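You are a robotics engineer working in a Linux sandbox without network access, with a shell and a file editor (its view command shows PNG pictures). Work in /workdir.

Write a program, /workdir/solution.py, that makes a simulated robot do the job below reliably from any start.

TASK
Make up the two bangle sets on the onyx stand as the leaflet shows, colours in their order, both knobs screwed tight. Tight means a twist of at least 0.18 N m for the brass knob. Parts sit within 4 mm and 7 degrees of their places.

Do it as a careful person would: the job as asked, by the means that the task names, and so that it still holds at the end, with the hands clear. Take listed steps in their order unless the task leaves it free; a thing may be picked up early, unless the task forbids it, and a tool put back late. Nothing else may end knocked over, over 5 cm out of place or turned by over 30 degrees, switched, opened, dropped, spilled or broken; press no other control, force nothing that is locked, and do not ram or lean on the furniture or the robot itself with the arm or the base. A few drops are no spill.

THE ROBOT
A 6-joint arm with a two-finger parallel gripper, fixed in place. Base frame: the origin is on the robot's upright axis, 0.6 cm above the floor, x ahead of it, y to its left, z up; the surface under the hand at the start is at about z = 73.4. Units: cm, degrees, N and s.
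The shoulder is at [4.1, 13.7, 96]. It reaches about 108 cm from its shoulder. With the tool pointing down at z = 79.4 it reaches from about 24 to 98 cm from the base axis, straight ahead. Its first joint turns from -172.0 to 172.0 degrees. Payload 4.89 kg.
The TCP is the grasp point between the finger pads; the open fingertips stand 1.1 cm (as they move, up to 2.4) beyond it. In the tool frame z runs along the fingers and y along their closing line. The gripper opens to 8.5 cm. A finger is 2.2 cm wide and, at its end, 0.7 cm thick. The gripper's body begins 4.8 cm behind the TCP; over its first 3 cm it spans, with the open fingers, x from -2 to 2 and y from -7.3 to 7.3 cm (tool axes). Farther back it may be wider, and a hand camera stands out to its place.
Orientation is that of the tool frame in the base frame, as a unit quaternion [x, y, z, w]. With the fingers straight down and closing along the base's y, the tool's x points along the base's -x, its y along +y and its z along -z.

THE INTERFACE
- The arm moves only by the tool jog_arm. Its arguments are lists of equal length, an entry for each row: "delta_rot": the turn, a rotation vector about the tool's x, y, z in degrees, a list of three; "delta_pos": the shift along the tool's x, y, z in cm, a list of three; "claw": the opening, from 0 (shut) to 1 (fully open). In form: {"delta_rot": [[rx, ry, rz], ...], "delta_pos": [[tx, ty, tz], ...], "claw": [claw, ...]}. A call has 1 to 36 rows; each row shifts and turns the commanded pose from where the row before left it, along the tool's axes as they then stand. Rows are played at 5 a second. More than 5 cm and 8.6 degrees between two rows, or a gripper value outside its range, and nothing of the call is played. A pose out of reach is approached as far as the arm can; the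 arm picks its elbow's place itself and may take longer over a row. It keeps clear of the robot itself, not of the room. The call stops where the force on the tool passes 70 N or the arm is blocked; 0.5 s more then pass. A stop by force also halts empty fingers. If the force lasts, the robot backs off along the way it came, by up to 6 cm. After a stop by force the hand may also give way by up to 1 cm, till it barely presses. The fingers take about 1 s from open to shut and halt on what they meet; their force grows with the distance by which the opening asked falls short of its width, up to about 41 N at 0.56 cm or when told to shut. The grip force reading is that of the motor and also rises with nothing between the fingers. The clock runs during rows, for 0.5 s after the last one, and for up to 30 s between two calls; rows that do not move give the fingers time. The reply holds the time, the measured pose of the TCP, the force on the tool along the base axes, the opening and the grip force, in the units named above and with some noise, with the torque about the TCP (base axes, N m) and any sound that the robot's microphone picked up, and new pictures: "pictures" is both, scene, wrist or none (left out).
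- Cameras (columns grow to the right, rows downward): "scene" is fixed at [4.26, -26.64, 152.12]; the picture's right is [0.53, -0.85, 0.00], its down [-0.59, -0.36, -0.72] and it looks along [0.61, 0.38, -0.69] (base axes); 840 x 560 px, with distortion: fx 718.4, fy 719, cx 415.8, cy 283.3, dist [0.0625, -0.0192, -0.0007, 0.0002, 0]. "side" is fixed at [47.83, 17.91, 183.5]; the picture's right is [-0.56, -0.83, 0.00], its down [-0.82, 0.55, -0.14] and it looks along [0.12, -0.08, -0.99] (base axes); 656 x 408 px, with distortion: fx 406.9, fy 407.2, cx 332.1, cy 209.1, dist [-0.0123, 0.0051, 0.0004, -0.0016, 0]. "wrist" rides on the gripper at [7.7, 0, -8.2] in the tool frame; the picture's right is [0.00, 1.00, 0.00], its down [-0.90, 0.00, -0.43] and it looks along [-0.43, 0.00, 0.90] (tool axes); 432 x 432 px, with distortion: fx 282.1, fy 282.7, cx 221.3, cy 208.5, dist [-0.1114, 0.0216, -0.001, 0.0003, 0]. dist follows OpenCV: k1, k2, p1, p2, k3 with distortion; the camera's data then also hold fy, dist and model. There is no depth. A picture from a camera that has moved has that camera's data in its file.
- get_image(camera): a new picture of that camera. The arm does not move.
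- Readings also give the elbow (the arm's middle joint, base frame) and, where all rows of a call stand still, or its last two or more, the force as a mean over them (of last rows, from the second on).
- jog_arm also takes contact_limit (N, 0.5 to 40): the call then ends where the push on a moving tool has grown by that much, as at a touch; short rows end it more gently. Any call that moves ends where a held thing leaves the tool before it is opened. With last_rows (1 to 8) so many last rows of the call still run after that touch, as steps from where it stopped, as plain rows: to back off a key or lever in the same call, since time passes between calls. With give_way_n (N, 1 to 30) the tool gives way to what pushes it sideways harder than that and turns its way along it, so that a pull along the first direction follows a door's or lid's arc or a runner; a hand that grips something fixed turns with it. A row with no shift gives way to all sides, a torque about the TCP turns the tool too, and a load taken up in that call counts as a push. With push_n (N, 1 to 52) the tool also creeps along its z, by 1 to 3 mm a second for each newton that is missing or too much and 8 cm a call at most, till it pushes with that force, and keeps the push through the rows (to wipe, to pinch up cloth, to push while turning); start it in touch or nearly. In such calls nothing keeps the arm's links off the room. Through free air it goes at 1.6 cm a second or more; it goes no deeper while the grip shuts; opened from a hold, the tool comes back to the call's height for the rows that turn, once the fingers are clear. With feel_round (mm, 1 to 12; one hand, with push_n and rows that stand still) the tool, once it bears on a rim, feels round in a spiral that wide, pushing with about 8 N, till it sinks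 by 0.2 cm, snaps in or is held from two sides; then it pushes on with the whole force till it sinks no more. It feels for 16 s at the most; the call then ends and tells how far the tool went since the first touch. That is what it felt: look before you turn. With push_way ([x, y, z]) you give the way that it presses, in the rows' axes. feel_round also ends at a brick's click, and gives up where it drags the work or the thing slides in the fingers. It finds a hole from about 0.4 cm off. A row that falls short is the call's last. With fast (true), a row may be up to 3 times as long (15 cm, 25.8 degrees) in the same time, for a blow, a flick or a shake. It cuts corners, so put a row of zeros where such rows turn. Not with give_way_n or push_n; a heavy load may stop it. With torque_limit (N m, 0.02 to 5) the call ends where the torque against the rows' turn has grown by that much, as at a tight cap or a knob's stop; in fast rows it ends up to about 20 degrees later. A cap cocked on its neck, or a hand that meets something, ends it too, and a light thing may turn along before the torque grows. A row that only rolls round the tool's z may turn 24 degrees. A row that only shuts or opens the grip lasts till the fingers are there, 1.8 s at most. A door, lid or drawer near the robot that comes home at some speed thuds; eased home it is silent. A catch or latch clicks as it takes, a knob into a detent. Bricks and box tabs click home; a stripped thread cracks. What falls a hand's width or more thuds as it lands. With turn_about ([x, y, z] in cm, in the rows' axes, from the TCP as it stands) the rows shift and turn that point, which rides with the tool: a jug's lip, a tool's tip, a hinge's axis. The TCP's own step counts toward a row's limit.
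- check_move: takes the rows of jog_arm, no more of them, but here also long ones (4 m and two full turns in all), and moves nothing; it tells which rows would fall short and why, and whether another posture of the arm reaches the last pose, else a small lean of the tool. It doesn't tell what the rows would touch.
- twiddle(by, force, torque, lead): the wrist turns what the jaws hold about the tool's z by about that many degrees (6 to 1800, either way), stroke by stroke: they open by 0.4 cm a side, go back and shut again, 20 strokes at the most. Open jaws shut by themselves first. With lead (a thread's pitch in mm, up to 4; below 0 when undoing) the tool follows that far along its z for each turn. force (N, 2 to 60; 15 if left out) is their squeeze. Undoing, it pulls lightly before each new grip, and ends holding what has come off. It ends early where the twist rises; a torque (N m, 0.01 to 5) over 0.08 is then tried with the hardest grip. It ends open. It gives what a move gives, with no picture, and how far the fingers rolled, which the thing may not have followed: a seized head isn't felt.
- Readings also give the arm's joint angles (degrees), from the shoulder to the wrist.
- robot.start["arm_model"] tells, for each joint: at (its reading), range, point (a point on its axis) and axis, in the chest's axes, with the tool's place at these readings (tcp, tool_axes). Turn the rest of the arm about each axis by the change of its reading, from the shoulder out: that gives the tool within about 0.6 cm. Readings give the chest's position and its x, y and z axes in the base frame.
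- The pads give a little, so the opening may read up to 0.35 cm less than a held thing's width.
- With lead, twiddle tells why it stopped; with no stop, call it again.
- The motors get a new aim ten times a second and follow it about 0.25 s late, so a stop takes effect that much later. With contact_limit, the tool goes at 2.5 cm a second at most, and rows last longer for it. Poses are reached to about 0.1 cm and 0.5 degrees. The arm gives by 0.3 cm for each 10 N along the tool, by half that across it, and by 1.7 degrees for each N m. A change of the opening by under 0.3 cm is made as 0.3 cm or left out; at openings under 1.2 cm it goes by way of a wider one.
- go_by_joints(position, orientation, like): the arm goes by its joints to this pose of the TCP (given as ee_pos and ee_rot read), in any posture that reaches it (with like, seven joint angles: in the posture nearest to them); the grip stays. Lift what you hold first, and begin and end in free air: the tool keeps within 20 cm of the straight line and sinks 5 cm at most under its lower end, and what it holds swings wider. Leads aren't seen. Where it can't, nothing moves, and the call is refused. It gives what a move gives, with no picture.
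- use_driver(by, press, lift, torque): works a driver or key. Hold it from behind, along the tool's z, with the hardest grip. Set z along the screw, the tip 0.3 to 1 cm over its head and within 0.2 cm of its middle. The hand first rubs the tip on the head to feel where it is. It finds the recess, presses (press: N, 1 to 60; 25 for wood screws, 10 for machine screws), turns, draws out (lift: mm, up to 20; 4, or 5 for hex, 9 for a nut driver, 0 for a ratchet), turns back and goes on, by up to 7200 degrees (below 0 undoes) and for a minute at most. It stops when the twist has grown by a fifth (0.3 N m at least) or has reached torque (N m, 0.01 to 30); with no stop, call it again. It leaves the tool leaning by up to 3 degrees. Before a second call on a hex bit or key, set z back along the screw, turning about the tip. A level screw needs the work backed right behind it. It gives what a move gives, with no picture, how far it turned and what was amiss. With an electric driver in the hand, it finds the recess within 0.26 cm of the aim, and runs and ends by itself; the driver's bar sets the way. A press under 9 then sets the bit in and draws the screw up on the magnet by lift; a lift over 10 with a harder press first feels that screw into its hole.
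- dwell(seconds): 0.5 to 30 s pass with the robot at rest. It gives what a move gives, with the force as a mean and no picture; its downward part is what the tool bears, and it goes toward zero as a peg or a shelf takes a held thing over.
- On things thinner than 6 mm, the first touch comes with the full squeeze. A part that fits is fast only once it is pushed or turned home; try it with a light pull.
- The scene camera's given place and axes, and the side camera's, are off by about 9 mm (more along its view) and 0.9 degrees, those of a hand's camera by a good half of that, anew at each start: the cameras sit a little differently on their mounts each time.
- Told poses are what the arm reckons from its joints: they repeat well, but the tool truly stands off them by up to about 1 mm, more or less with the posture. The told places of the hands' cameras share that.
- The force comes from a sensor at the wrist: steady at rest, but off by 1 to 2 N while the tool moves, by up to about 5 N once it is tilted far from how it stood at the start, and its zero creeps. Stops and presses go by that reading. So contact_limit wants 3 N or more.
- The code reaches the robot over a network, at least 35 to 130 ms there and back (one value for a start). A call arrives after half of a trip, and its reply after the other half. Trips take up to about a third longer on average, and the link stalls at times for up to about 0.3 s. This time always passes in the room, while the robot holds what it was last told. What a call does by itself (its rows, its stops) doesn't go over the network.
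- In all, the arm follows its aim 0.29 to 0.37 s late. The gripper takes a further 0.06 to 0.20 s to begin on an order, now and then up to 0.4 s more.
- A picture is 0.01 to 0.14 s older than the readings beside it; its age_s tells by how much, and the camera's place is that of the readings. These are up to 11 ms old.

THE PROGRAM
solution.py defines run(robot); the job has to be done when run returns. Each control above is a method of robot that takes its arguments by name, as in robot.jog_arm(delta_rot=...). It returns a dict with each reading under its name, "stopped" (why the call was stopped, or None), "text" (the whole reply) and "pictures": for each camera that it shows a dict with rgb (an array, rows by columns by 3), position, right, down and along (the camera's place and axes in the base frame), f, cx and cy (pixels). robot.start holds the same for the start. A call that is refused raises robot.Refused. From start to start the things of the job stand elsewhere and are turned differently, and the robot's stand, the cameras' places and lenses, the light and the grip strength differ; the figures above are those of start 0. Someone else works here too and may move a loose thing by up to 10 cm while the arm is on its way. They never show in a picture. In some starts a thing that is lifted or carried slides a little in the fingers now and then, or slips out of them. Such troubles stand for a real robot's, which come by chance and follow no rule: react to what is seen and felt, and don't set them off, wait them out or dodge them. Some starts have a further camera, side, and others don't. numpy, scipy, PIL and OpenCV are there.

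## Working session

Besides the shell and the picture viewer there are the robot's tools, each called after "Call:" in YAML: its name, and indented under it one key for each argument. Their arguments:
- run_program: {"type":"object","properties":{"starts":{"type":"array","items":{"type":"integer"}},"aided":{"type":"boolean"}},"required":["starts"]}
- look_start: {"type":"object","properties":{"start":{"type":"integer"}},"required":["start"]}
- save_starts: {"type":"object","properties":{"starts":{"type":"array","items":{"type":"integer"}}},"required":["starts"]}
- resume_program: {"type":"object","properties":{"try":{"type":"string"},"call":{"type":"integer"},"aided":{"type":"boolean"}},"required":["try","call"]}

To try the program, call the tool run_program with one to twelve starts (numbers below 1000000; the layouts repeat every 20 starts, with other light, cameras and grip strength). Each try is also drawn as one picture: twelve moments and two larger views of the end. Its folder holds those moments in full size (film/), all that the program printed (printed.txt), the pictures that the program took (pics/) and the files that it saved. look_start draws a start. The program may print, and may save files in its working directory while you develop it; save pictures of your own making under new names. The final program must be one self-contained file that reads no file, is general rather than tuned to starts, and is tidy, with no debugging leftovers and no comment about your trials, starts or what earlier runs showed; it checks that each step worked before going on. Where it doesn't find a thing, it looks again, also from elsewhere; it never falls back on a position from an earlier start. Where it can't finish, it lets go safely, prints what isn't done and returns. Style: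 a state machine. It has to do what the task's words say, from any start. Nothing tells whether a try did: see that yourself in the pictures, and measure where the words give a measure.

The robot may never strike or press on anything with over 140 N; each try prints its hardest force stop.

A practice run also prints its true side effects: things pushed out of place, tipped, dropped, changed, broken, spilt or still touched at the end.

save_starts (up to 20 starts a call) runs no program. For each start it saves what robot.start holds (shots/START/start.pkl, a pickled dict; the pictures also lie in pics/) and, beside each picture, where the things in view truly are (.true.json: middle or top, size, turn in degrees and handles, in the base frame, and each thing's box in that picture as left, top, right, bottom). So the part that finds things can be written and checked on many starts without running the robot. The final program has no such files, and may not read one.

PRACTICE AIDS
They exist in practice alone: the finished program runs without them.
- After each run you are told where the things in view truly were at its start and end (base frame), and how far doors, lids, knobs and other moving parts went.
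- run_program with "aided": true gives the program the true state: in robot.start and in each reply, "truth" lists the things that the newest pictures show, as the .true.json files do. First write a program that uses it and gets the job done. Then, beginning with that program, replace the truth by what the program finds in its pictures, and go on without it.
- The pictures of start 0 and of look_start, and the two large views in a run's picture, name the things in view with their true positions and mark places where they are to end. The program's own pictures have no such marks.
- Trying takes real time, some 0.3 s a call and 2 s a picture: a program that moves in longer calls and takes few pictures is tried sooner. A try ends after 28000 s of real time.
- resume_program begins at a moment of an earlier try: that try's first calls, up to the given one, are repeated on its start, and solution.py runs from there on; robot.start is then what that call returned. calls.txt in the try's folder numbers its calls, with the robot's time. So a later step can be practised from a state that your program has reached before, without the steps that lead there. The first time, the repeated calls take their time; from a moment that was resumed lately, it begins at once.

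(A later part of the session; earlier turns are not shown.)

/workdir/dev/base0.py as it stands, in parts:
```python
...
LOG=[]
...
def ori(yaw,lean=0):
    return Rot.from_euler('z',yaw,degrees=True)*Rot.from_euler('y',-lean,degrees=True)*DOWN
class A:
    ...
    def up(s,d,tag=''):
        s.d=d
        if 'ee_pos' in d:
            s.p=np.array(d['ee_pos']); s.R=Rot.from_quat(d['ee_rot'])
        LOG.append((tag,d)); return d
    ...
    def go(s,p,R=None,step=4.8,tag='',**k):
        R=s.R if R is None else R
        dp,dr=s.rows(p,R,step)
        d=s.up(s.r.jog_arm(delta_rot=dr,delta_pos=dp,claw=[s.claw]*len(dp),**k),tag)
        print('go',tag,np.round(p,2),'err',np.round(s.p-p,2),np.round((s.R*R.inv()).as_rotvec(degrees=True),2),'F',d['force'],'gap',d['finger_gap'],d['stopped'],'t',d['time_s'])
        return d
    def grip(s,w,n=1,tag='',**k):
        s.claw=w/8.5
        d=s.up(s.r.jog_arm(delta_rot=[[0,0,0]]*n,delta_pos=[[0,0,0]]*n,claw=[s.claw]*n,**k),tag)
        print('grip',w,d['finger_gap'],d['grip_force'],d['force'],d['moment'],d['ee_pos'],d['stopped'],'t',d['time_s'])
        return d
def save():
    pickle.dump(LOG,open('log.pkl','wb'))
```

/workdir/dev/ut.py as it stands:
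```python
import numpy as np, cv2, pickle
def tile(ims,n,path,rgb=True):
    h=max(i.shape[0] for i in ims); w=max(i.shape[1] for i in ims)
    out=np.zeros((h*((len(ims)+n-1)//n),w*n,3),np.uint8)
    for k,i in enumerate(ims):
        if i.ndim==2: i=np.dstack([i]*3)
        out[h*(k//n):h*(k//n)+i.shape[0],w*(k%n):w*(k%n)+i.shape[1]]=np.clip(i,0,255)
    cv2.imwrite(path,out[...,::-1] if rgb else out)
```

View /workdir/v/a.png

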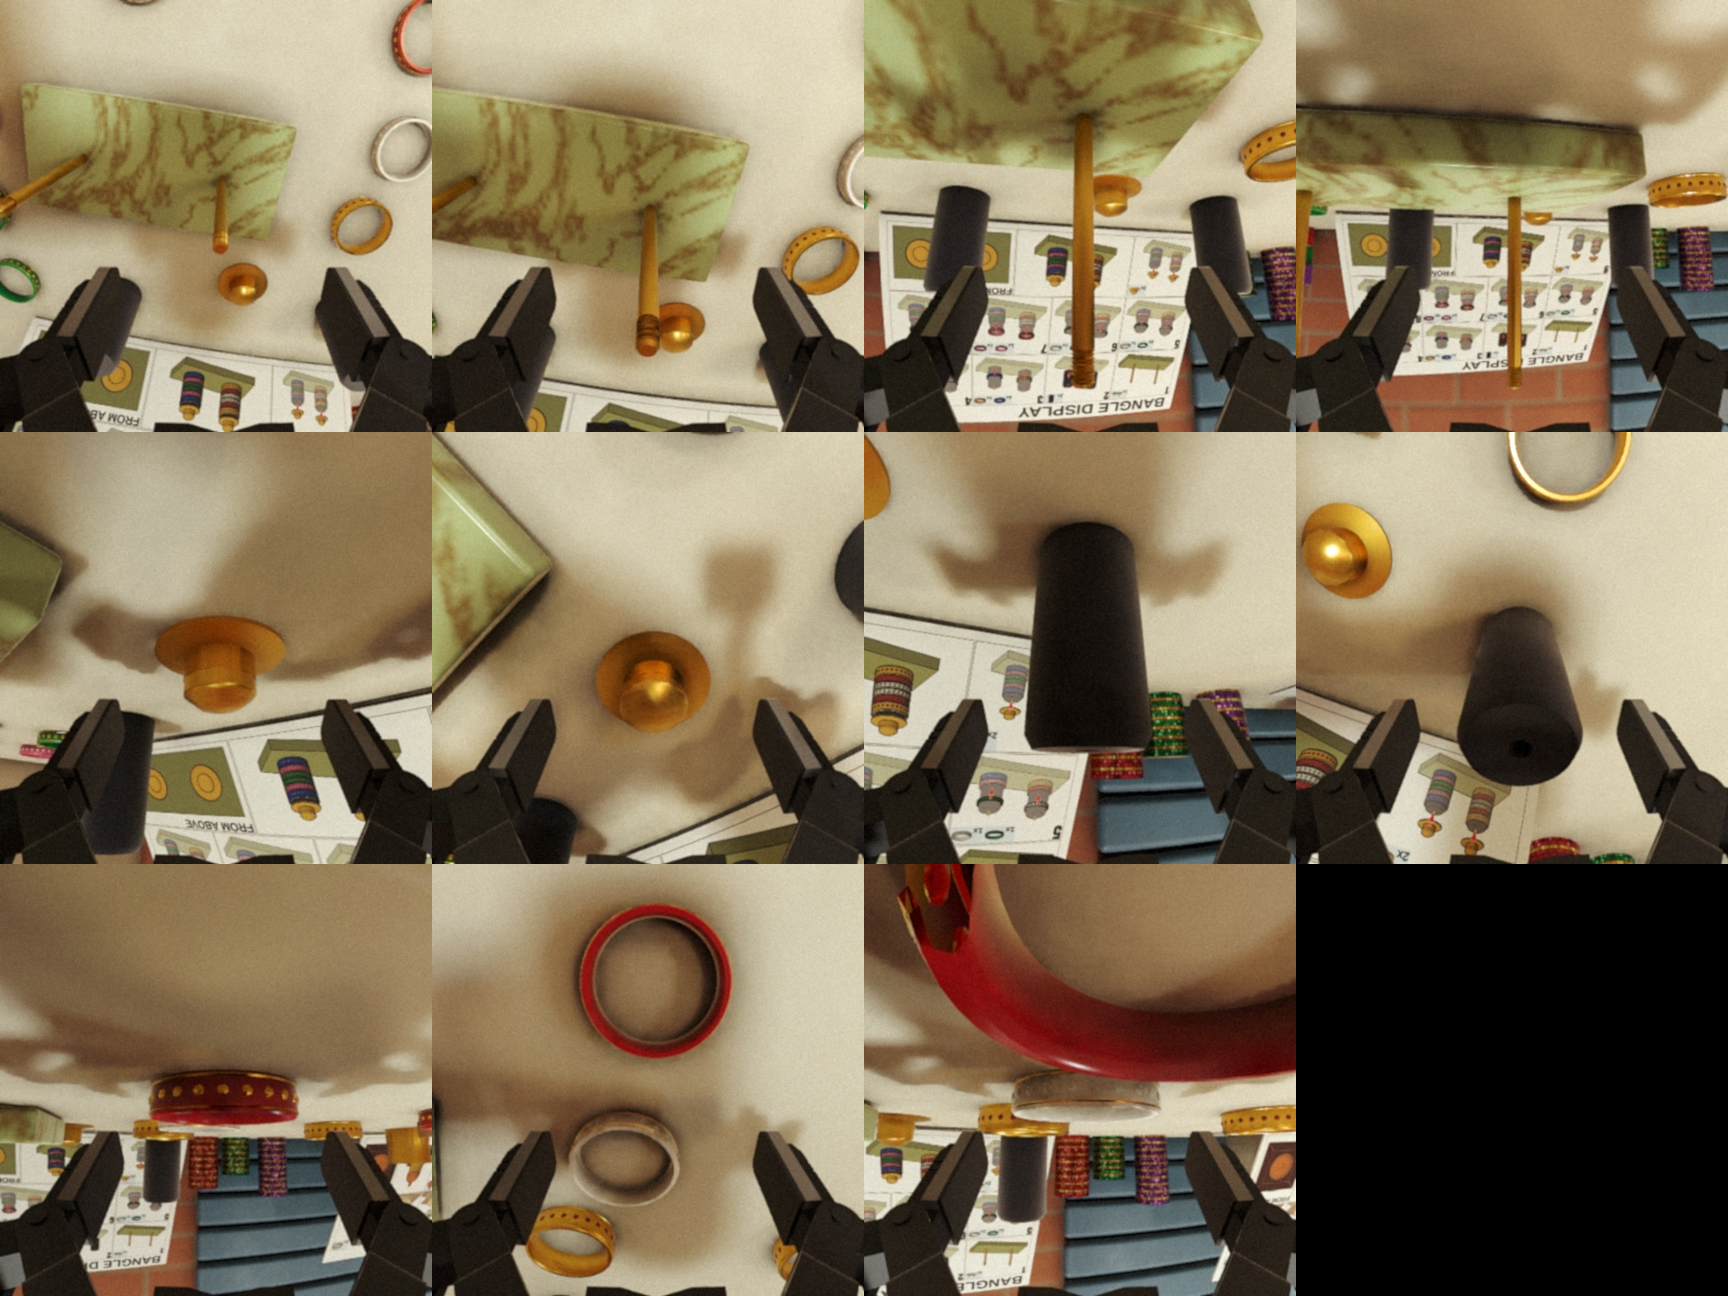

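```bash
cd /workdir/dev; cat > cam0.py <<'EOF'
import numpy as np, cv2
from scipy.spatial.transform import Rotation as Rot
from scipy.optimize import least_squares
class View:
    def __init__(s,pic,mount=np.zeros(6)):
        s.pic=pic; s.rgb=np.asarray(pic['rgb']); 
        s.K=np.array([[pic['f'],0,pic['cx']],[0,pic.get('fy',pic['f']),pic['cy']],[0,0,1.]])
        s.dist=np.array(pic.get('dist',np.zeros(5)),float)
        s.R0=Rot.from_matrix(np.column_stack([pic['right'],pic['down'],pic['along']])).as_matrix(); s.p0=np.array(pic['position'],float)
        s.set(mount)
    def set(s,m):
        s.R=s.R0@Rot.from_rotvec(m[3:6],degrees=True).as_matrix(); s.p=s.p0+s.R0@m[:3]
    def proj(s,P):
        c=(np.asarray(P,float)-s.p)@s.R; z=np.maximum(c[...,2],1e-3); x=c[...,0]/z;y=c[...,1]/z
        k1,k2,p1,p2,k3=s.dist; r=np.minimum(x*x+y*y,2.0); g=1+r*(k1+r*(k2+r*k3))
        return np.stack([(x*g+2*p1*x*y+p2*(r+2*x*x))*s.K[0,0]+s.K[0,2],(y*g+p1*(r+2*y*y)+2*p2*x*y)*s.K[1,1]+s.K[1,2]],-1)
    def norm(s,uv):
        n=cv2.undistortPointsIter(np.asarray(uv,float).reshape(-1,1,2),s.K,s.dist,None,None,(3,20,1e-6))[:,0]
        return np.column_stack([n,np.ones(len(n))])
    def hit(s,n,z):
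        d=n@s.R.T; return s.p+d*((z-s.p[2])/d[:,2])[:,None]
    def sample(s,P,im=None):
        uv=s.proj(P).astype(np.float32)
        return cv2.remap(s.rgb.astype(np.float32) if im is None else im,uv[...,0],uv[...,1],cv2.INTER_CUBIC)
EOF
cat > c1.py <<'EOF'
from ut import *; from cam0 import *
np.set_printoptions(precision=3,suppress=True)
L=pickle.load(open('../runs/004_start0/log.pkl','rb'))
V=[View(d['pictures']['wrist']) for t,d in L if t=='cal']
c=np.array([69.7,6.7]); a=np.radians(-100); u=np.array([np.cos(a),np.sin(a)]); v=np.array([-u[1],u[0]])
res=0.08
def W(px,z): 
    px=np.asarray(px,float); xy=c+((px[...,0:1]-175)*res)*u-((px[...,1:2]-110)*res)*v
    return np.concatenate([xy,np.full(xy.shape[:-1]+(1,),z)],-1)
G=np.dstack(np.meshgrid(np.arange(350),np.arange(220)))
x=np.r_[np.zeros(6),75.6]
for it in range(3):
    for w in V: w.set(x[:6])
    R=[w.sample(W(G,x[6])) for w in V]
    F=[]
    for r in R:
        g=np.log(np.maximum(r[...,1],0)+8); g=cv2.GaussianBlur(g,(0,0),1.)-cv2.GaussianBlur(g,(0,0),5); F.append(g)
    pts=[(i,j) for i in range(60,295,16) for j in range(62,162,16)]
    obs=[];h=14;s=25 if it==0 else 5
    for k,(i,j) in enumerate(pts):
        T=F[0][j-h:j+h+1,i-h:i+h+1]
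        for n in range(1,len(V)):
            m=cv2.matchTemplate(F[n][j-h-s:j+h+s+1,i-h-s:i+h+s+1],T,cv2.TM_CCOEFF_NORMED)
            _,mx,_,(a_,b_)=cv2.minMaxLoc(m)
            if mx>.8 and 0<a_<2*s and 0<b_<2*s:
                dx=.5*(m[b_,a_-1]-m[b_,a_+1])/(m[b_,a_-1]-2*mx+m[b_,a_+1]);dy=.5*(m[b_-1,a_]-m[b_+1,a_])/(m[b_-1,a_]-2*mx+m[b_+1,a_])
                obs.append((n,V[0].norm(V[0].proj(W([i,j],x[6])))[0],V[n].norm(V[n].proj(W([i+a_-s+dx,j+b_-s+dy],x[6])))[0]))
    N=np.array([o[0] for o in obs]);A=np.array([o[1] for o in obs]);B=np.array([o[2] for o in obs])
    def f(x):
        for w in V: w.set(x[:6])
        r=V[0].hit(A,x[6])
        for n in range(1,len(V)): r[N==n]-=V[n].hit(B[N==n],x[6])
        return r[:,:2].ravel()
    o=least_squares(f,x,loss='soft_l1',f_scale=.02); x=o.x
    r=f(x).reshape(-1,2); print(x,np.bincount(N),np.median(np.abs(r)),[np.median(r[N==n],0) for n in range(1,len(V))])
np.save('m0.npy',x)
R=[w.sample(W(G,x[6])) for w in V]
tile(R+[np.median(R,0)],3,'../v/a.png')
EOF
python3 c1.py
```

```text
[-0.312 -0.365  0.908  0.089  1.086 -1.425 75.823] [ 0 81 62 59 63 73 57 57] 0.029874231106326476 [array([-0.022, -0.014]), array([-0.033, -0.002]), array([-0.025, -0.041]), array([ 0.05 , -0.108]), array([ 0.007, -0.038]), array([ 0.012, -0.011]), array([ 0.008, -0.027])]
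[-0.333 -0.305  0.813  0.18   1.081 -1.096 75.822] [ 0 82 66 52 56 74 58 50] 0.02875388871232598 [array([-0.017, -0.012]), array([-0.03 , -0.002]), array([-0.021, -0.037]), array([ 0.065, -0.105]), array([ 0.009, -0.051]), array([-0.002, -0.009]), array([ 0.003, -0.026])]
[-0.334 -0.303  0.798  0.179  1.074 -1.026 75.82 ] [ 0 81 66 50 55 74 55 49] 0.028397371350093792 [array([-0.016, -0.013]), array([-0.033, -0.003]), array([-0.021, -0.032]), array([ 0.069, -0.106]), array([ 0.011, -0.051]), array([-0.005, -0.008]), array([-0.   , -0.029])]
```

View /workdir/v/a.png

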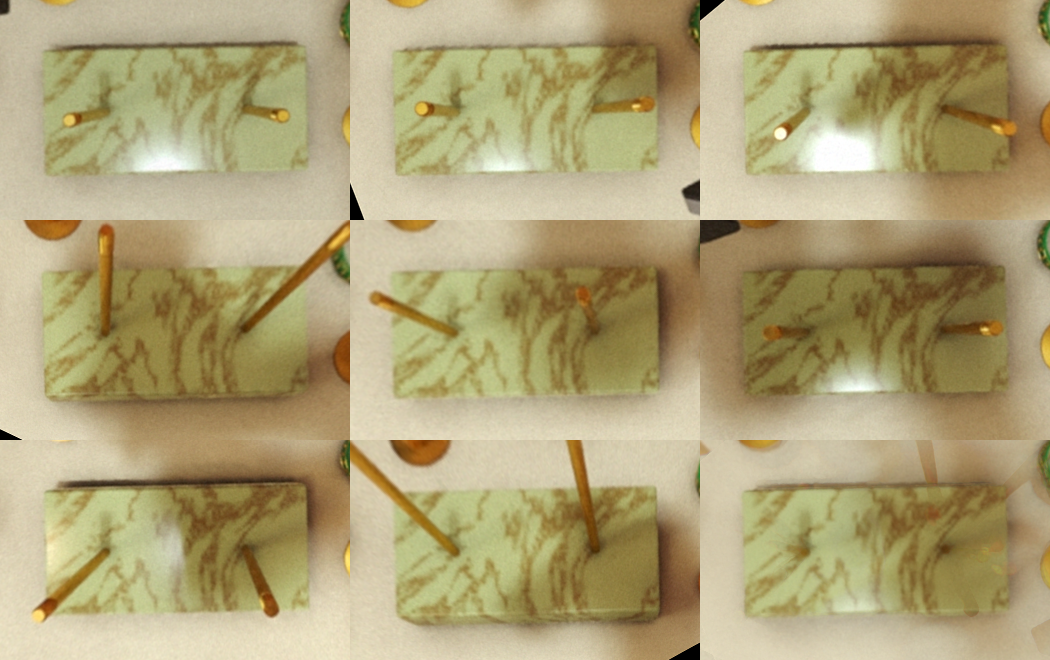

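```bash
cd /workdir; sed -i "s/d\['stopped'\],'t',d\['time_s'\])/(d['stopped'] or '')[:70],d.get('sound',''),'t',d['time_s'])/" dev/base0.py; cat > dev/e3.py <<'EOF'
def run(robot):
    a=A(robot)
    try:
        S=np.array([69.75,6.67]); T=73.4
        u=np.array([np.cos(np.radians(-100)),np.sin(np.radians(-100))])
        P=S-5.5*u; O=ori(-10)
        def at(xy,z): return [xy[0],xy[1],z]
        def snap(tag): LOG.append((tag,dict(a.d,**robot.get_image(camera='wrist'))))
        def extra(d): print('   ',{k:v for k,v in d.items() if k not in robot.start})
        q=[87.4,25.8]
        a.go(at(q,90),O); a.go(at(q,81.8),O); a.go(at(q,81.8),O); snap('roll_pre'); a.grip(0); snap('roll_held')
        a.go(at(q,96),O); a.go(at(P+[4,0],96),O); snap('roll_by')
        for off in [(0.4,0),(0.3,0),(0.2,0),(0.1,0),(-0.1,0),(-.2,0),(-.3,0),(-.4,0),(0,.3),(0,.2),(0,.1),(0,-.1),(0,-.2),(0,-.3)]:
            a.go(at(P+off,95.2),O); print(off); a.go(at(P+off,93.6),O,step=.2,contact_limit=4); a.go(at(P+off,95.2),O)
        a.go(at(P,95.2),O); snap('roll_over'); extra(a.go(at(P,83.8),O,step=.5,contact_limit=8)); snap('roll_down'); extra(a.grip(7)); a.go(at(P,92),O); snap('roll_done')
        O2=ori(-100)
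        for q,h in [([76,26.1],1.6),([59.1,28.8],1.3),([68.4,28.8],1.2),([54.4,6.3],1.2),([63.5,47.1],1.3),([74.7,43.1],1.6)]:
            a.claw=7.4/8.5
            a.go(at(q,92),O); a.go(at(q,T+2.25),O); a.go(at(q,T+2.25),O); snap('b_pre'); extra(a.grip(0)); snap('b_held')
            a.go(at(q,90),O); a.go(at(P,90),O2); a.go(at(P,88.2),O2); snap('b_over')
            extra(a.go(at(P,78),O2,step=.4,contact_limit=4)); snap('b_down'); extra(a.grip(6.6)); snap('b_rel'); a.go(at(P,92),O2); snap('b_up')
        q=[83.6,14.7]; a.claw=5/8.5
        a.go(at(q,92),O); a.go(at(q,T+3.0),O); a.go(at(q,T+3.0),O); snap('k_pre'); extra(a.grip(0)); snap('k_held')
        a.go(at(q,91),O); a.go(at(P,91),O); snap('k_over'); extra(a.go(at(P,88),O,step=.2,contact_limit=4)); snap('k_down')
        for i in range(3):
            d=a.up(robot.twiddle(by=1080,force=20,torque=0.25,lead=1.25)); print(d['text']); snap('k_tw')
        a.claw=6/8.5; a.go(at(P,95),a.R); snap('end')
    finally: save()
EOF
cat dev/base0.py dev/e3.py > solution.py
```

```text
(no output)
```

Call:
run_program:
  starts: [0]
  aided: true

```text
start 0: the program ran to its end; ended at 200 s after 173 calls; force stops 0; side effects: none; picture: runs/005_start0/film.png
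truly, at the start (base frame, cm): onyx bangle stand middle [69.7, 6.7, 79.8], turned -100.0 degrees; velvet roll middle [87.4, 25.8, 78.0], turned -174.0 degrees; gold stone bangle middle [76.0, 26.1, 74.2], turned -94.0 degrees; red stone bangle middle [59.1, 28.8, 74.1], turned 146.0 degrees; white stone bangle middle [68.4, 28.8, 74.0], turned 5.0 degrees; white stone bangle middle [54.4, 6.3, 74.0], turned -113.0 degrees; red stone bangle middle [63.5, 47.1, 74.1], turned 155.0 degrees; gold stone bangle middle [74.7, 43.1, 74.2], turned 26.0 degrees; velvet roll middle [85.1, 0.9, 78.0], turned 98.0 degrees; blue stone bangle middle [74.0, -24.7, 74.2], turned 93.0 degrees; pink stone bangle middle [64.7, -20.1, 74.1], turned -112.0 degrees; green stone bangle middle [83.4, -11.7, 74.0], turned 138.0 degrees; green stone bangle middle [73.9, -12.0, 74.0], turned -91.0 degrees; pink stone bangle middle [83.1, -25.2, 74.1], turned -26.0 degrees; blue stone bangle middle [54.6, -15.2, 74.2], turned 77.0 degrees; brass knob middle [83.6, 14.7, 74.7], turned 46.0 degrees
truly, at the end (base frame, cm): onyx bangle stand middle [69.7, 6.7, 79.8], turned -100.0 degrees; velvet roll middle [70.7, 12.3, 80.4], turned -130.0 degrees; gold stone bangle middle [70.7, 12.5, 76.6], turned 177.0 degrees; red stone bangle middle [70.7, 12.2, 78.1], turned 53.0 degrees; white stone bangle middle [70.6, 12.3, 79.3], turned -85.0 degrees; white stone bangle middle [70.6, 12.5, 80.5], turned 157.0 degrees; red stone bangle middle [70.7, 12.2, 81.8], turned 65.0 degrees; gold stone bangle middle [70.7, 12.1, 84.3], turned -63.0 degrees; velvet roll middle [85.1, 0.9, 78.0], turned 98.0 degrees; blue stone bangle middle [74.0, -24.7, 74.2], turned 93.0 degrees; pink stone bangle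 middle [64.7, -20.1, 74.1], turned -112.0 degrees; green stone bangle middle [83.4, -11.7, 74.0], turned 138.0 degrees; green stone bangle middle [73.9, -12.0, 74.0], turned -91.0 degrees; pink stone bangle middle [83.1, -25.2, 74.1], turned -26.0 degrees; blue stone bangle middle [54.6, -15.2, 74.2], turned 77.0 degrees; brass knob middle [87.2, 16.6, 74.7], turned 68.0 degrees
0.1, 0.4, -0.1] gap 5.05   t 181.0
go  [83.6 14.7 76.4] err [ 0.16  0.15 -0.02] [ 0.22 -0.13 -0.1 ] F [0.8, 1.5, 0.7] gap 5.05   t 182.5
go  [83.6 14.7 76.4] err [-0.07 -0.12  0.02] [ 0.22 -0.13 -0.1 ] F [0.2, 0.1, 0.3] gap 5.05   t 183.4
grip 0 0.0 31.4 [0.2, 0.2, 0.5] [-0.01, 0.05, 0.01] [83.53, 14.6, 76.43]   t 185.2
    {'mean force': [0.06, 0.11, 0.5], "joints allow a turn about the tool's z of": [160.0, -180.0]}
go  [83.6 14.7 91. ] err [ 0.01  0.07 -0.06] [-0.1   0.12 -0.1 ] F [0.0, -0.4, -0.1] gap 0.0   t 186.7
go  [70.71 12.09 91.  ] err [-0.06 -0.05  0.06] [-0.12 -0.1   0.24] F [0.4, 0.3, 0.1] gap 0.0   t 188.0
go  [70.71 12.09 88.  ] err [-0.05 -0.01  0.64] [-0.21  0.25 -0.21] F [0.1, 0.1, 0.6] gap 0.0 stopped in row 15: the force on the tool changed by as much as was ask  t 191.7
    {"joints allow a turn about the tool's z of": [160.0, -180.0], 'stopped in row 15': "the force on the tool changed by as much as was asked; the commanded pose now lies on the row's line, as far along as the tool got"}
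time_s: 194.0
ee_pos: [70.66, 12.08, 88.64]
ee_rot: [0.089, 0.996, -0.002, -0.002]
force: [0.2, 0.2, 0.4]
mean force: [0.12, 0.05, 0.48]
moment: [-0.02, 0.02, 0.03]
finger_gap: 0.0
grip_force: 31.3
joint angles: [-1.1, 29.4, 0.0, 91.5, 120.8, 90.2, 9.1]
elbow: [26.89, 0.3, 132.99]
chest position: [0.01, 0.0, 95.99]
chest axes: [[1.0, 0.0, 0.0], [0.0, 1.0, 0.0], [0.0, 0.0, 1.0]]
fingers rolled: 0.0
strokes: 0
stopped: the jaws are shut, and hold nothing
time_s: 196.2
ee_pos: [70.66, 12.08, 88.64]
ee_rot: [0.089, 0.996, -0.002, -0.002]
force: [0.2, -0.2, 0.7]
mean force: [0.1, 0.06, 0.48]
moment: [0.03, 0.03, 0.03]
finger_gap: 0.0
grip_force: 31.3
joint angles: [-1.1, 29.4, 0.0, 91.5, 120.8, 90.2, 9.1]
elbow: [26.89, 0.3, 132.99]
chest position: [0.01, 0.0, 95.99]
chest axes: [[1.0, 0.0, 0.0], [0.0, 1.0, 0.0], [0.0, 0.0, 1.0]]
fingers rolled: 0.0
strokes: 0
stopped: the jaws are shut, and hold nothing
time_s: 198.5
ee_pos: [70.66, 12.08, 88.64]
ee_rot: [0.089, 0.996, -0.002, -0.002]
force: [0.6, 0.1, 0.4]
mean force: [0.12, 0.09, 0.47]
moment: [0.0, 0.07, 0.02]
finger_gap: 0.0
grip_force: 31.5
joint angles: [-1.1, 29.4, 0.0, 91.5, 120.8, 90.2, 9.1]
elbow: [26.89, 0.3, 132.99]
chest position: [0.01, 0.0, 95.99]
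chest axes: [[1.0, 0.0, 0.0], [0.0, 1.0, 0.0], [0.0, 0.0, 1.0]]
fingers rolled: 0.0
strokes: 0
stopped: the jaws are shut, and hold nothing
go  [70.71 12.09 95.  ] err [ 0.08 -0.04 -0.02] [-0.02 -0.23  0.  ] F [-0.3, 0.1, -0.5] gap 5.97   t 199.7
```

```bash
cd /workdir; grep -E '^\(|stopped in|^grip|93.6\]|83.8\]' runs/005_start0/printed.txt | grep -v '^  ' | sed 's/: the force on the tool changed by as much as was ask.*//' | cut -c1-130; cd dev; python3 -c "
from ut import *
L=pickle.load(open('../runs/005_start0/log.pkl','rb'))
S=[(t,d['pictures']['wrist']['rgb']) for t,d in L[1:] if 'wrist' in d.get('pictures',{})]
ims=[S[i][1] for i in [1,2,3,5,7,8,9,11,38,39,41,42]]
tile(ims,4,'../v/a.png')
"
```

```text
grip 0 4.81 39.2 [0.1, 0.2, 0.3] [-0.03, 0.03, 0.0] [87.36, 25.83, 81.76]   t 6.7
(0.4, 0)
go  [71.11 12.09 93.6 ] err [0.   0.01 0.99] [ 0.23 -0.02  0.13] F [0.5, 0.2, 1.0] gap 4.81 stopped in row 6
(0.3, 0)
go  [71.01 12.09 93.6 ] err [ 0.03 -0.02  0.97] [-0.33  0.14  0.13] F [0.6, 0.2, 0.8] gap 4.81 stopped in row 6
(0.2, 0)
go  [70.91 12.09 93.6 ] err [-0.07 -0.01  0.99] [-0.14 -0.33  0.13] F [0.2, 0.0, 0.3] gap 4.81 stopped in row 7
(0.1, 0)
go  [70.81 12.09 93.6 ] err [-0.07  0.12  0.89] [ 0.11 -0.01 -0.44] F [-1.2, 1.5, 0.2] gap 4.81 stopped in row 7
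(-0.1, 0)
go  [70.61 12.09 93.6 ] err [-0.02 -0.02  0.98] [ 0.11 -0.01  0.13] F [0.0, -0.2, 0.2] gap 4.81 stopped in row 6
(-0.2, 0)
go  [70.51 12.09 93.6 ] err [0.   0.11 0.82] [ 0.45 -0.15  0.13] F [0.4, 0.5, 0.0] gap 4.81 stopped in row 7
(-0.3, 0)
go  [70.41 12.09 93.6 ] err [ 0.02 -0.06  0.99] [0.25 0.21 0.13] F [0.3, 0.2, 0.8] gap 4.81 stopped in row 6
(-0.4, 0)
go  [70.31 12.09 93.6 ] err [ 0.01 -0.04  0.98] [0.25 0.21 0.24] F [0.1, -0.2, 0.2] gap 4.81 stopped in row 6
(0, 0.3)
(0, 0.2)
(0, 0.1)
go  [70.71 12.19 93.6 ] err [0.03 0.12 0.75] [0.02 0.23 0.13] F [-0.3, 1.0, 0.1] gap 4.81 stopped in row 7
(0, -0.1)
go  [70.71 11.99 93.6 ] err [-0.01 -0.02  0.98] [0.12 0.1  0.13] F [0.2, 0.0, 0.2] gap 4.81 stopped in row 6
(0, -0.2)
go  [70.71 11.89 93.6 ] err [-0.05 -0.03  0.98] [ 0.12  0.1  -0.21] F [0.3, -0.2, 0.3] gap 4.81 stopped in row 6
(0, -0.3)
go  [70.71 11.79 93.6 ] err [ 0.   -0.01  0.99] [-0.36 -0.2  -0.1 ] F [0.2, 0.0, 0.3] gap 4.81 stopped in row 6
go  [70.71 12.09 83.8 ] err [ 0.02 -0.05 10.78] [ 0.11 -0.01  0.36] F [0.3, 0.2, 0.9] gap 4.81 stopped in row 4
grip 7 6.99 0.0 [0.2, -0.3, 0.2] [0.03, 0.01, 0.0] [70.73, 12.04, 94.57]   t 65.8
grip 0 5.83 40.3 [0.0, 0.2, 0.5] [-0.03, 0.01, 0.0] [75.96, 26.14, 75.67]   t 73.0
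go  [70.71 12.09 78.  ] err [-0.03  0.09  7.91] [0.18 0.15 0.34] F [0.0, 0.2, -0.6] gap 5.83 stopped in row 8
grip 6.6 6.61 0.0 [0.1, 0.1, -0.1] [-0.01, 0.0, 0.0] [70.74, 12.09, 85.95]   t 81.8
grip 0 5.71 39.5 [0.3, 0.4, 2.4] [0.04, 0.01, -0.01] [59.08, 28.78, 75.72]   t 90.5
go  [70.71 12.09 78.  ] err [-0.01  0.1   3.4 ] [ 0.34  0.13 -0.14] F [-0.5, -0.1, 0.5] gap 5.71 stopped in row 19
grip 6.6 6.64 0.0 [0.0, -0.2, 0.2] [0.03, 0.0, 0.02] [70.69, 12.2, 81.4]   t 101.3
grip 0 5.83 40.1 [-0.2, 0.2, 0.5] [-0.02, -0.01, 0.01] [68.38, 28.73, 75.65]   t 110.2
go  [70.71 12.09 78.  ] err [-0.03  0.05  3.42] [-0.25 -0.06  0.18] F [0.0, 0.0, 0.8] gap 5.83 stopped in row 20
grip 6.6 6.64 0.0 [-0.4, 0.1, 0.3] [0.01, -0.04, 0.03] [70.68, 12.14, 81.42]   t 121.4
grip 0 5.71 39.5 [-1.2, 0.5, 4.4] [-0.01, -0.06, 0.03] [54.38, 6.29, 75.71]   t 130.3
go  [70.71 12.09 78.  ] err [-0.04  0.07  8.14] [ 0.16 -0.01  0.1 ] F [-0.5, 2.8, -1.2] gap 5.71 stopped in row 7
grip 6.6 6.64 0.0 [-0.2, 0.2, -0.4] [-0.04, -0.03, 0.0] [70.72, 12.04, 86.24]   t 138.8
grip 0 5.83 39.8 [0.0, 0.2, 0.1] [-0.03, 0.02, 0.01] [63.52, 47.11, 75.69]   t 149.2
go  [70.71 12.09 78.  ] err [0.   0.11 5.38] [ 0.25  0.06 -0.23] F [0.2, 0.1, 1.0] gap 5.83 stopped in row 15
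grip 6.6 6.64 0.1 [0.1, -0.2, 0.8] [0.04, 0.01, 0.03] [70.71, 12.2, 83.38]   t 159.4
grip 0 5.83 39.9 [-0.1, -0.1, 0.1] [0.02, -0.01, 0.01] [74.67, 43.17, 75.67]   t 168.1
go  [70.71 12.09 78.  ] err [0.05 0.   8.6 ] [0.   0.   0.34] F [0.0, 0.3, -0.4] gap 5.83 stopped in row 7
grip 6.6 6.64 0.0 [0.1, 0.3, 0.5] [-0.04, 0.03, 0.01] [70.76, 12.09, 86.61]   t 176.6
grip 0 0.0 31.4 [0.2, 0.2, 0.5] [-0.01, 0.05, 0.01] [83.53, 14.6, 76.43]   t 185.2
go  [70.71 12.09 88.  ] err [-0.05 -0.01  0.64] [-0.21  0.25 -0.21] F [0.1, 0.1, 0.6] gap 0.0 stopped in row 15
grip_force: 31.3
grip_force: 31.3
grip_force: 31.5
```

View /workdir/v/a.png

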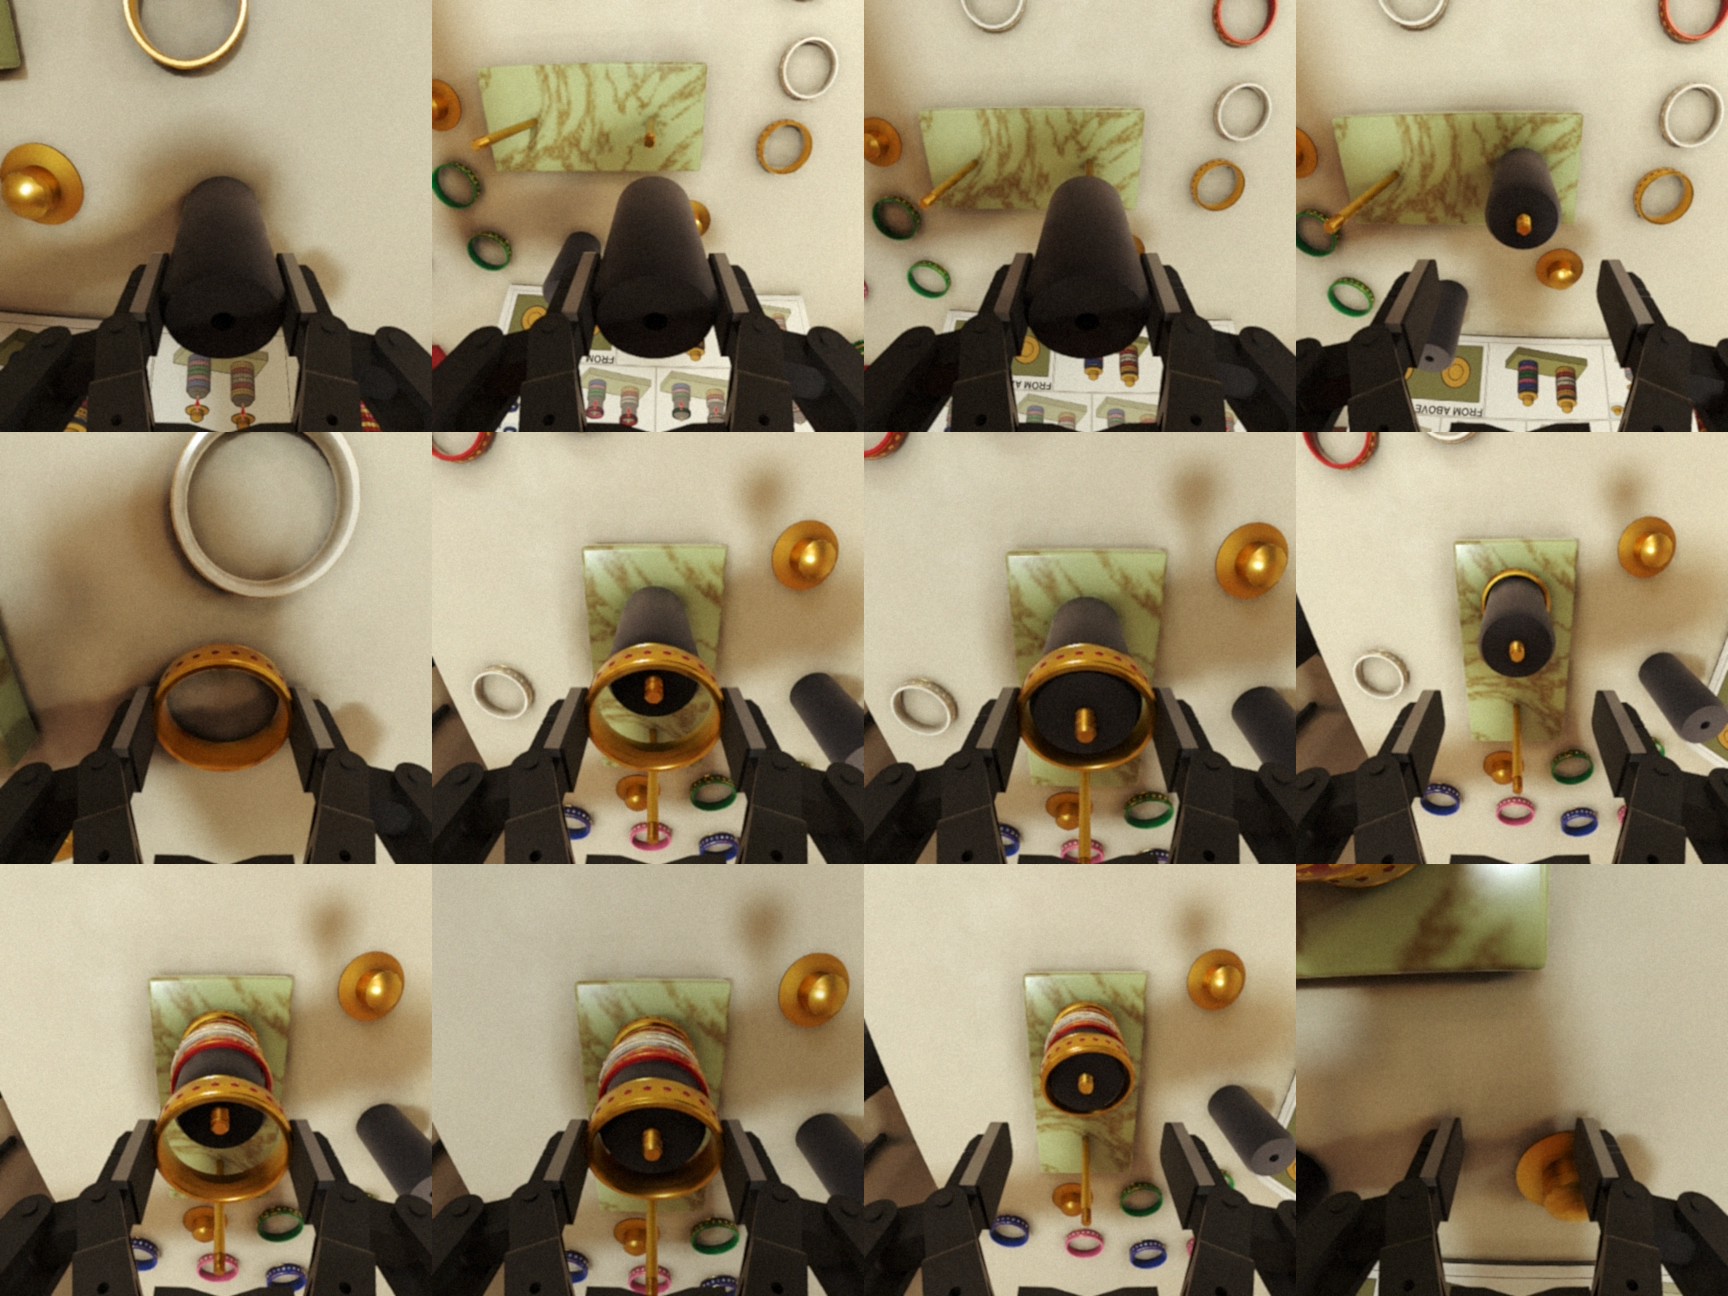

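```bash
cd /workdir; cat > dev/e4.py <<'EOF'
def run(robot):
    a=A(robot)
    try:
        T=73.4; P=np.array([70.7,12.33]); O=ori(-10)
        def at(xy,z): return [xy[0],xy[1],z]
        def snap(tag): LOG.append((tag,dict(a.d,**robot.get_image(camera='wrist'))))
        def extra(d): print('   ',{k:v for k,v in d.items() if k not in robot.start})
        for tgt in [[70,10,95],[60,20,90]]:
            for i in range(5): a.go(tgt,O)
        print('pure shifts')
        for dp in [[.05,0,0]]*4+[[-.05,0,0]]*4+[[0,.05,0]]*4+[[0,-.05,0]]*4+[[0,0,.2]]*4+[[0,0,1]]*3+[[0,0,-1]]*2+[[0,0,1]]*2+[[0,0,0]]*2:
            d=a.up(robot.jog_arm(delta_rot=[[0,0,0]],delta_pos=[dp],claw=[1])); print(dp,np.round(O.inv().apply(a.p-tgt),2),np.round((O.inv()*a.R).as_rotvec(degrees=True),2),d['joint angles'])
        a.go([65,10,92],O,pictures='wrist',tag='settle'); snap('settle'); a.grip(8.5,pictures='wrist',tag='settle')
        q=[87.4,25.8]
        a.go(at(q,90),O); a.go(at(q,81.8),O); a.go(at(q,81.8),O); a.grip(0)
        a.go(at(q,96),O); 
        a.go(at(P,95.2),O); a.go(at(P,95.2),O); extra(a.go(at(P,83.8),O,step=.5,contact_limit=8)); extra(a.grip(7)); a.go(at(P,92),O)
        q=[83.6,14.7]; a.claw=5/8.5
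        a.go(at(q,92),O); d=a.go(at(q,80),O,pictures='wrist'); q=[t for t in d['truth'] if 'knob' in t['name']][0]['centre']
        a.go(at(q,80),O);a.go(at(q,T+3.0),O); a.go(at(q,T+3.0),O); snap('k_pre'); extra(a.grip(0)); snap('k_held')
        a.go(at(q,91),O); a.go(at(P,91),O); snap('k_over')
        for off in [(0.5,0),(0.3,0),(0.2,0),(0.1,0),(-0.1,0),(-.2,0),(-.3,0),(0,.3),(0,.2),(0,.1),(0,-.1),(0,-.2),(0,-.3)]:
            a.go(at(P+off,89.8),O); print(off); a.go(at(P+off,88),O,step=.2,contact_limit=4); a.go(at(P+off,89.8),O,contact_limit=5)
        a.go(at(P,89.8),O); extra(a.go(at(P,88),O,step=.2,contact_limit=4)); snap('k_down')
        for i in range(4):
            d=a.up(robot.twiddle(by=540,force=20,torque=0.25,lead=1.25)); print(d['text']); snap('k_tw')
        a.claw=6/8.5; a.go(at(P,95),a.R); snap('end')
    finally: save()
EOF
cat dev/base0.py dev/e4.py > solution.py
```

```text
(no output)
```

Call:
run_program:
  starts: [0]
  aided: true

```text
start 0: the program ran to its end; ended at 293 s after 115 calls; force stops 0; side effects: none; picture: runs/006_start0/film.png
truly, at the start (base frame, cm): onyx bangle stand middle [69.7, 6.7, 79.8], turned -100.0 degrees; velvet roll middle [87.4, 25.8, 78.0], turned -174.0 degrees; gold stone bangle middle [76.0, 26.1, 74.2], turned -94.0 degrees; red stone bangle middle [59.1, 28.8, 74.1], turned 146.0 degrees; white stone bangle middle [68.4, 28.8, 74.0], turned 5.0 degrees; white stone bangle middle [54.4, 6.3, 74.0], turned -113.0 degrees; red stone bangle middle [63.5, 47.1, 74.1], turned 155.0 degrees; gold stone bangle middle [74.7, 43.1, 74.2], turned 26.0 degrees; velvet roll middle [85.1, 0.9, 78.0], turned 98.0 degrees; blue stone bangle middle [74.0, -24.7, 74.2], turned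 93.0 degrees; pink stone bangle middle [64.7, -20.1, 74.1], turned -112.0 degrees; green stone bangle middle [83.4, -11.7, 74.0], turned 138.0 degrees; green stone bangle middle [73.9, -12.0, 74.0], turned -91.0 degrees; pink stone bangle middle [83.1, -25.2, 74.1], turned -26.0 degrees; blue stone bangle middle [54.6, -15.2, 74.2], turned 77.0 degrees; brass knob middle [83.6, 14.7, 74.7], turned 46.0 degrees
truly, at the end (base frame, cm): onyx bangle stand middle [69.5, 6.7, 79.8], turned -99.0 degrees; velvet roll middle [87.2, 25.7, 78.0], turned -170.0 degrees; gold stone bangle middle [76.0, 26.1, 74.2], turned -94.0 degrees; red stone bangle middle [59.1, 28.8, 74.1], turned 146.0 degrees; white stone bangle middle [68.4, 28.8, 74.0], turned 5.0 degrees; white stone bangle middle [54.4, 6.3, 74.0], turned -113.0 degrees; red stone bangle middle [63.5, 47.1, 74.1], turned 155.0 degrees; gold stone bangle middle [74.7, 43.1, 74.2], turned 26.0 degrees; velvet roll middle [85.1, 0.9, 78.0], turned 98.0 degrees; blue stone bangle middle [74.0, -24.7, 74.2], turned 93.0 degrees; pink stone bangle middle [64.7, -20.1, 74.1], turned -112.0 degrees; green stone bangle middle [83.4, -11.7, 74.0], turned 138.0 degrees; green stone bangle middle [73.9, -12.0, 74.0], turned -91.0 degrees; pink stone bangle middle [83.1, -25.2, 74.1], turned -26.0 degrees; blue stone bangle middle [54.6, -15.2, 74.2], turned 77.0 degrees; brass knob middle [70.4, 12.4, 86.4], turned 42.0 degrees
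0.   0.   1.22] [0.24 0.09 0.13] F [0.2, 0.3, 0.4] gap 2.99 stopped in row 6: the force on the tool changed by as much as was aske  t 113.3
go  [70.7  12.03 89.8 ] err [-0.03 -0.02 -0.02] [-0.26 -0.32  0.13] F [-0.1, 0.1, -1.5] gap 2.99   t 114.2
go  [70.7  12.33 89.8 ] err [ 0.03  0.05 -0.02] [-0.07  0.47 -0.44] F [-0.1, -0.1, -1.6] gap 2.99   t 115.1
go  [70.7  12.33 88.  ] err [ 0.03 -0.01  1.22] [0.24 0.09 0.13] F [0.8, -0.1, 0.4] gap 2.99 stopped in row 6: the force on the tool changed by as much as was aske  t 116.8
    {"joints allow a turn about the tool's z of": [160.0, -180.0], 'stopped in row 6': "the force on the tool changed by as much as was asked; the commanded pose now lies on the row's line, as far along as the tool got"}
time_s: 159.2
ee_pos: [70.44, 12.47, 89.02]
ee_rot: [0.081, 0.997, 0.004, -0.001]
force: [0.3, 0.0, 0.2]
mean force: [0.13, 0.04, 0.07]
moment: [0.01, 0.03, 0.01]
finger_gap: 4.52
grip_force: 0.1
joint angles: [-1.0, 28.8, 0.0, 91.9, 120.7, 89.6, 8.3]
elbow: [26.5, 0.29, 133.2]
chest position: [0.01, 0.0, 95.99]
chest axes: [[1.0, 0.0, 0.0], [0.0, 1.0, 0.0], [0.0, 0.0, 1.0]]
fingers rolled: 540.0
strokes: 5
time_s: 203.1
ee_pos: [70.38, 12.45, 88.89]
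ee_rot: [0.082, 0.997, 0.009, 0.001]
force: [0.0, 0.0, -0.3]
mean force: [0.04, -0.07, -0.26]
moment: [0.0, -0.01, 0.01]
finger_gap: 4.52
grip_force: 0.1
joint angles: [-1.2, 28.8, 0.0, 92.2, 121.1, 89.0, 8.2]
elbow: [26.5, 0.3, 133.3]
chest position: [0.01, 0.0, 95.99]
chest axes: [[1.0, 0.0, 0.0], [0.0, 1.0, 0.0], [0.0, 0.0, 1.0]]
fingers rolled: 540.0
strokes: 5
time_s: 247.3
ee_pos: [70.39, 12.43, 88.71]
ee_rot: [0.082, 0.997, 0.011, 0.001]
force: [0.0, 0.1, 0.1]
mean force: [-0.03, 0.1, 0.01]
moment: [0.0, -0.02, 0.0]
finger_gap: 4.52
grip_force: 0.1
joint angles: [-1.3, 28.8, 0.0, 92.4, 121.4, 88.7, 8.1]
elbow: [26.51, 0.19, 133.22]
chest position: [0.01, 0.0, 95.99]
chest axes: [[1.0, 0.0, 0.0], [0.0, 1.0, 0.0], [0.0, 0.0, 1.0]]
fingers rolled: 540.0
strokes: 5
time_s: 291.5
ee_pos: [70.38, 12.42, 88.5]
ee_rot: [0.082, 0.996, 0.018, -0.001]
force: [0.0, 0.1, -0.1]
mean force: [0.01, -0.02, -0.01]
moment: [0.0, 0.0, 0.0]
finger_gap: 4.52
grip_force: 0.0
joint angles: [-1.7, 29.0, 0.0, 92.6, 121.5, 87.9, 7.8]
elbow: [26.6, 0.11, 133.2]
chest position: [0.01, 0.0, 95.99]
chest axes: [[1.0, 0.0, 0.0], [0.0, 1.0, 0.0], [0.0, 0.0, 1.0]]
fingers rolled: 540.0
strokes: 5
go  [70.7  12.33 95.  ] err [-0.06  0.    0.01] [-0.01 -0.11 -0.  ] F [-0.4, 0.3, -0.7] gap 6.03   t 292.8
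```

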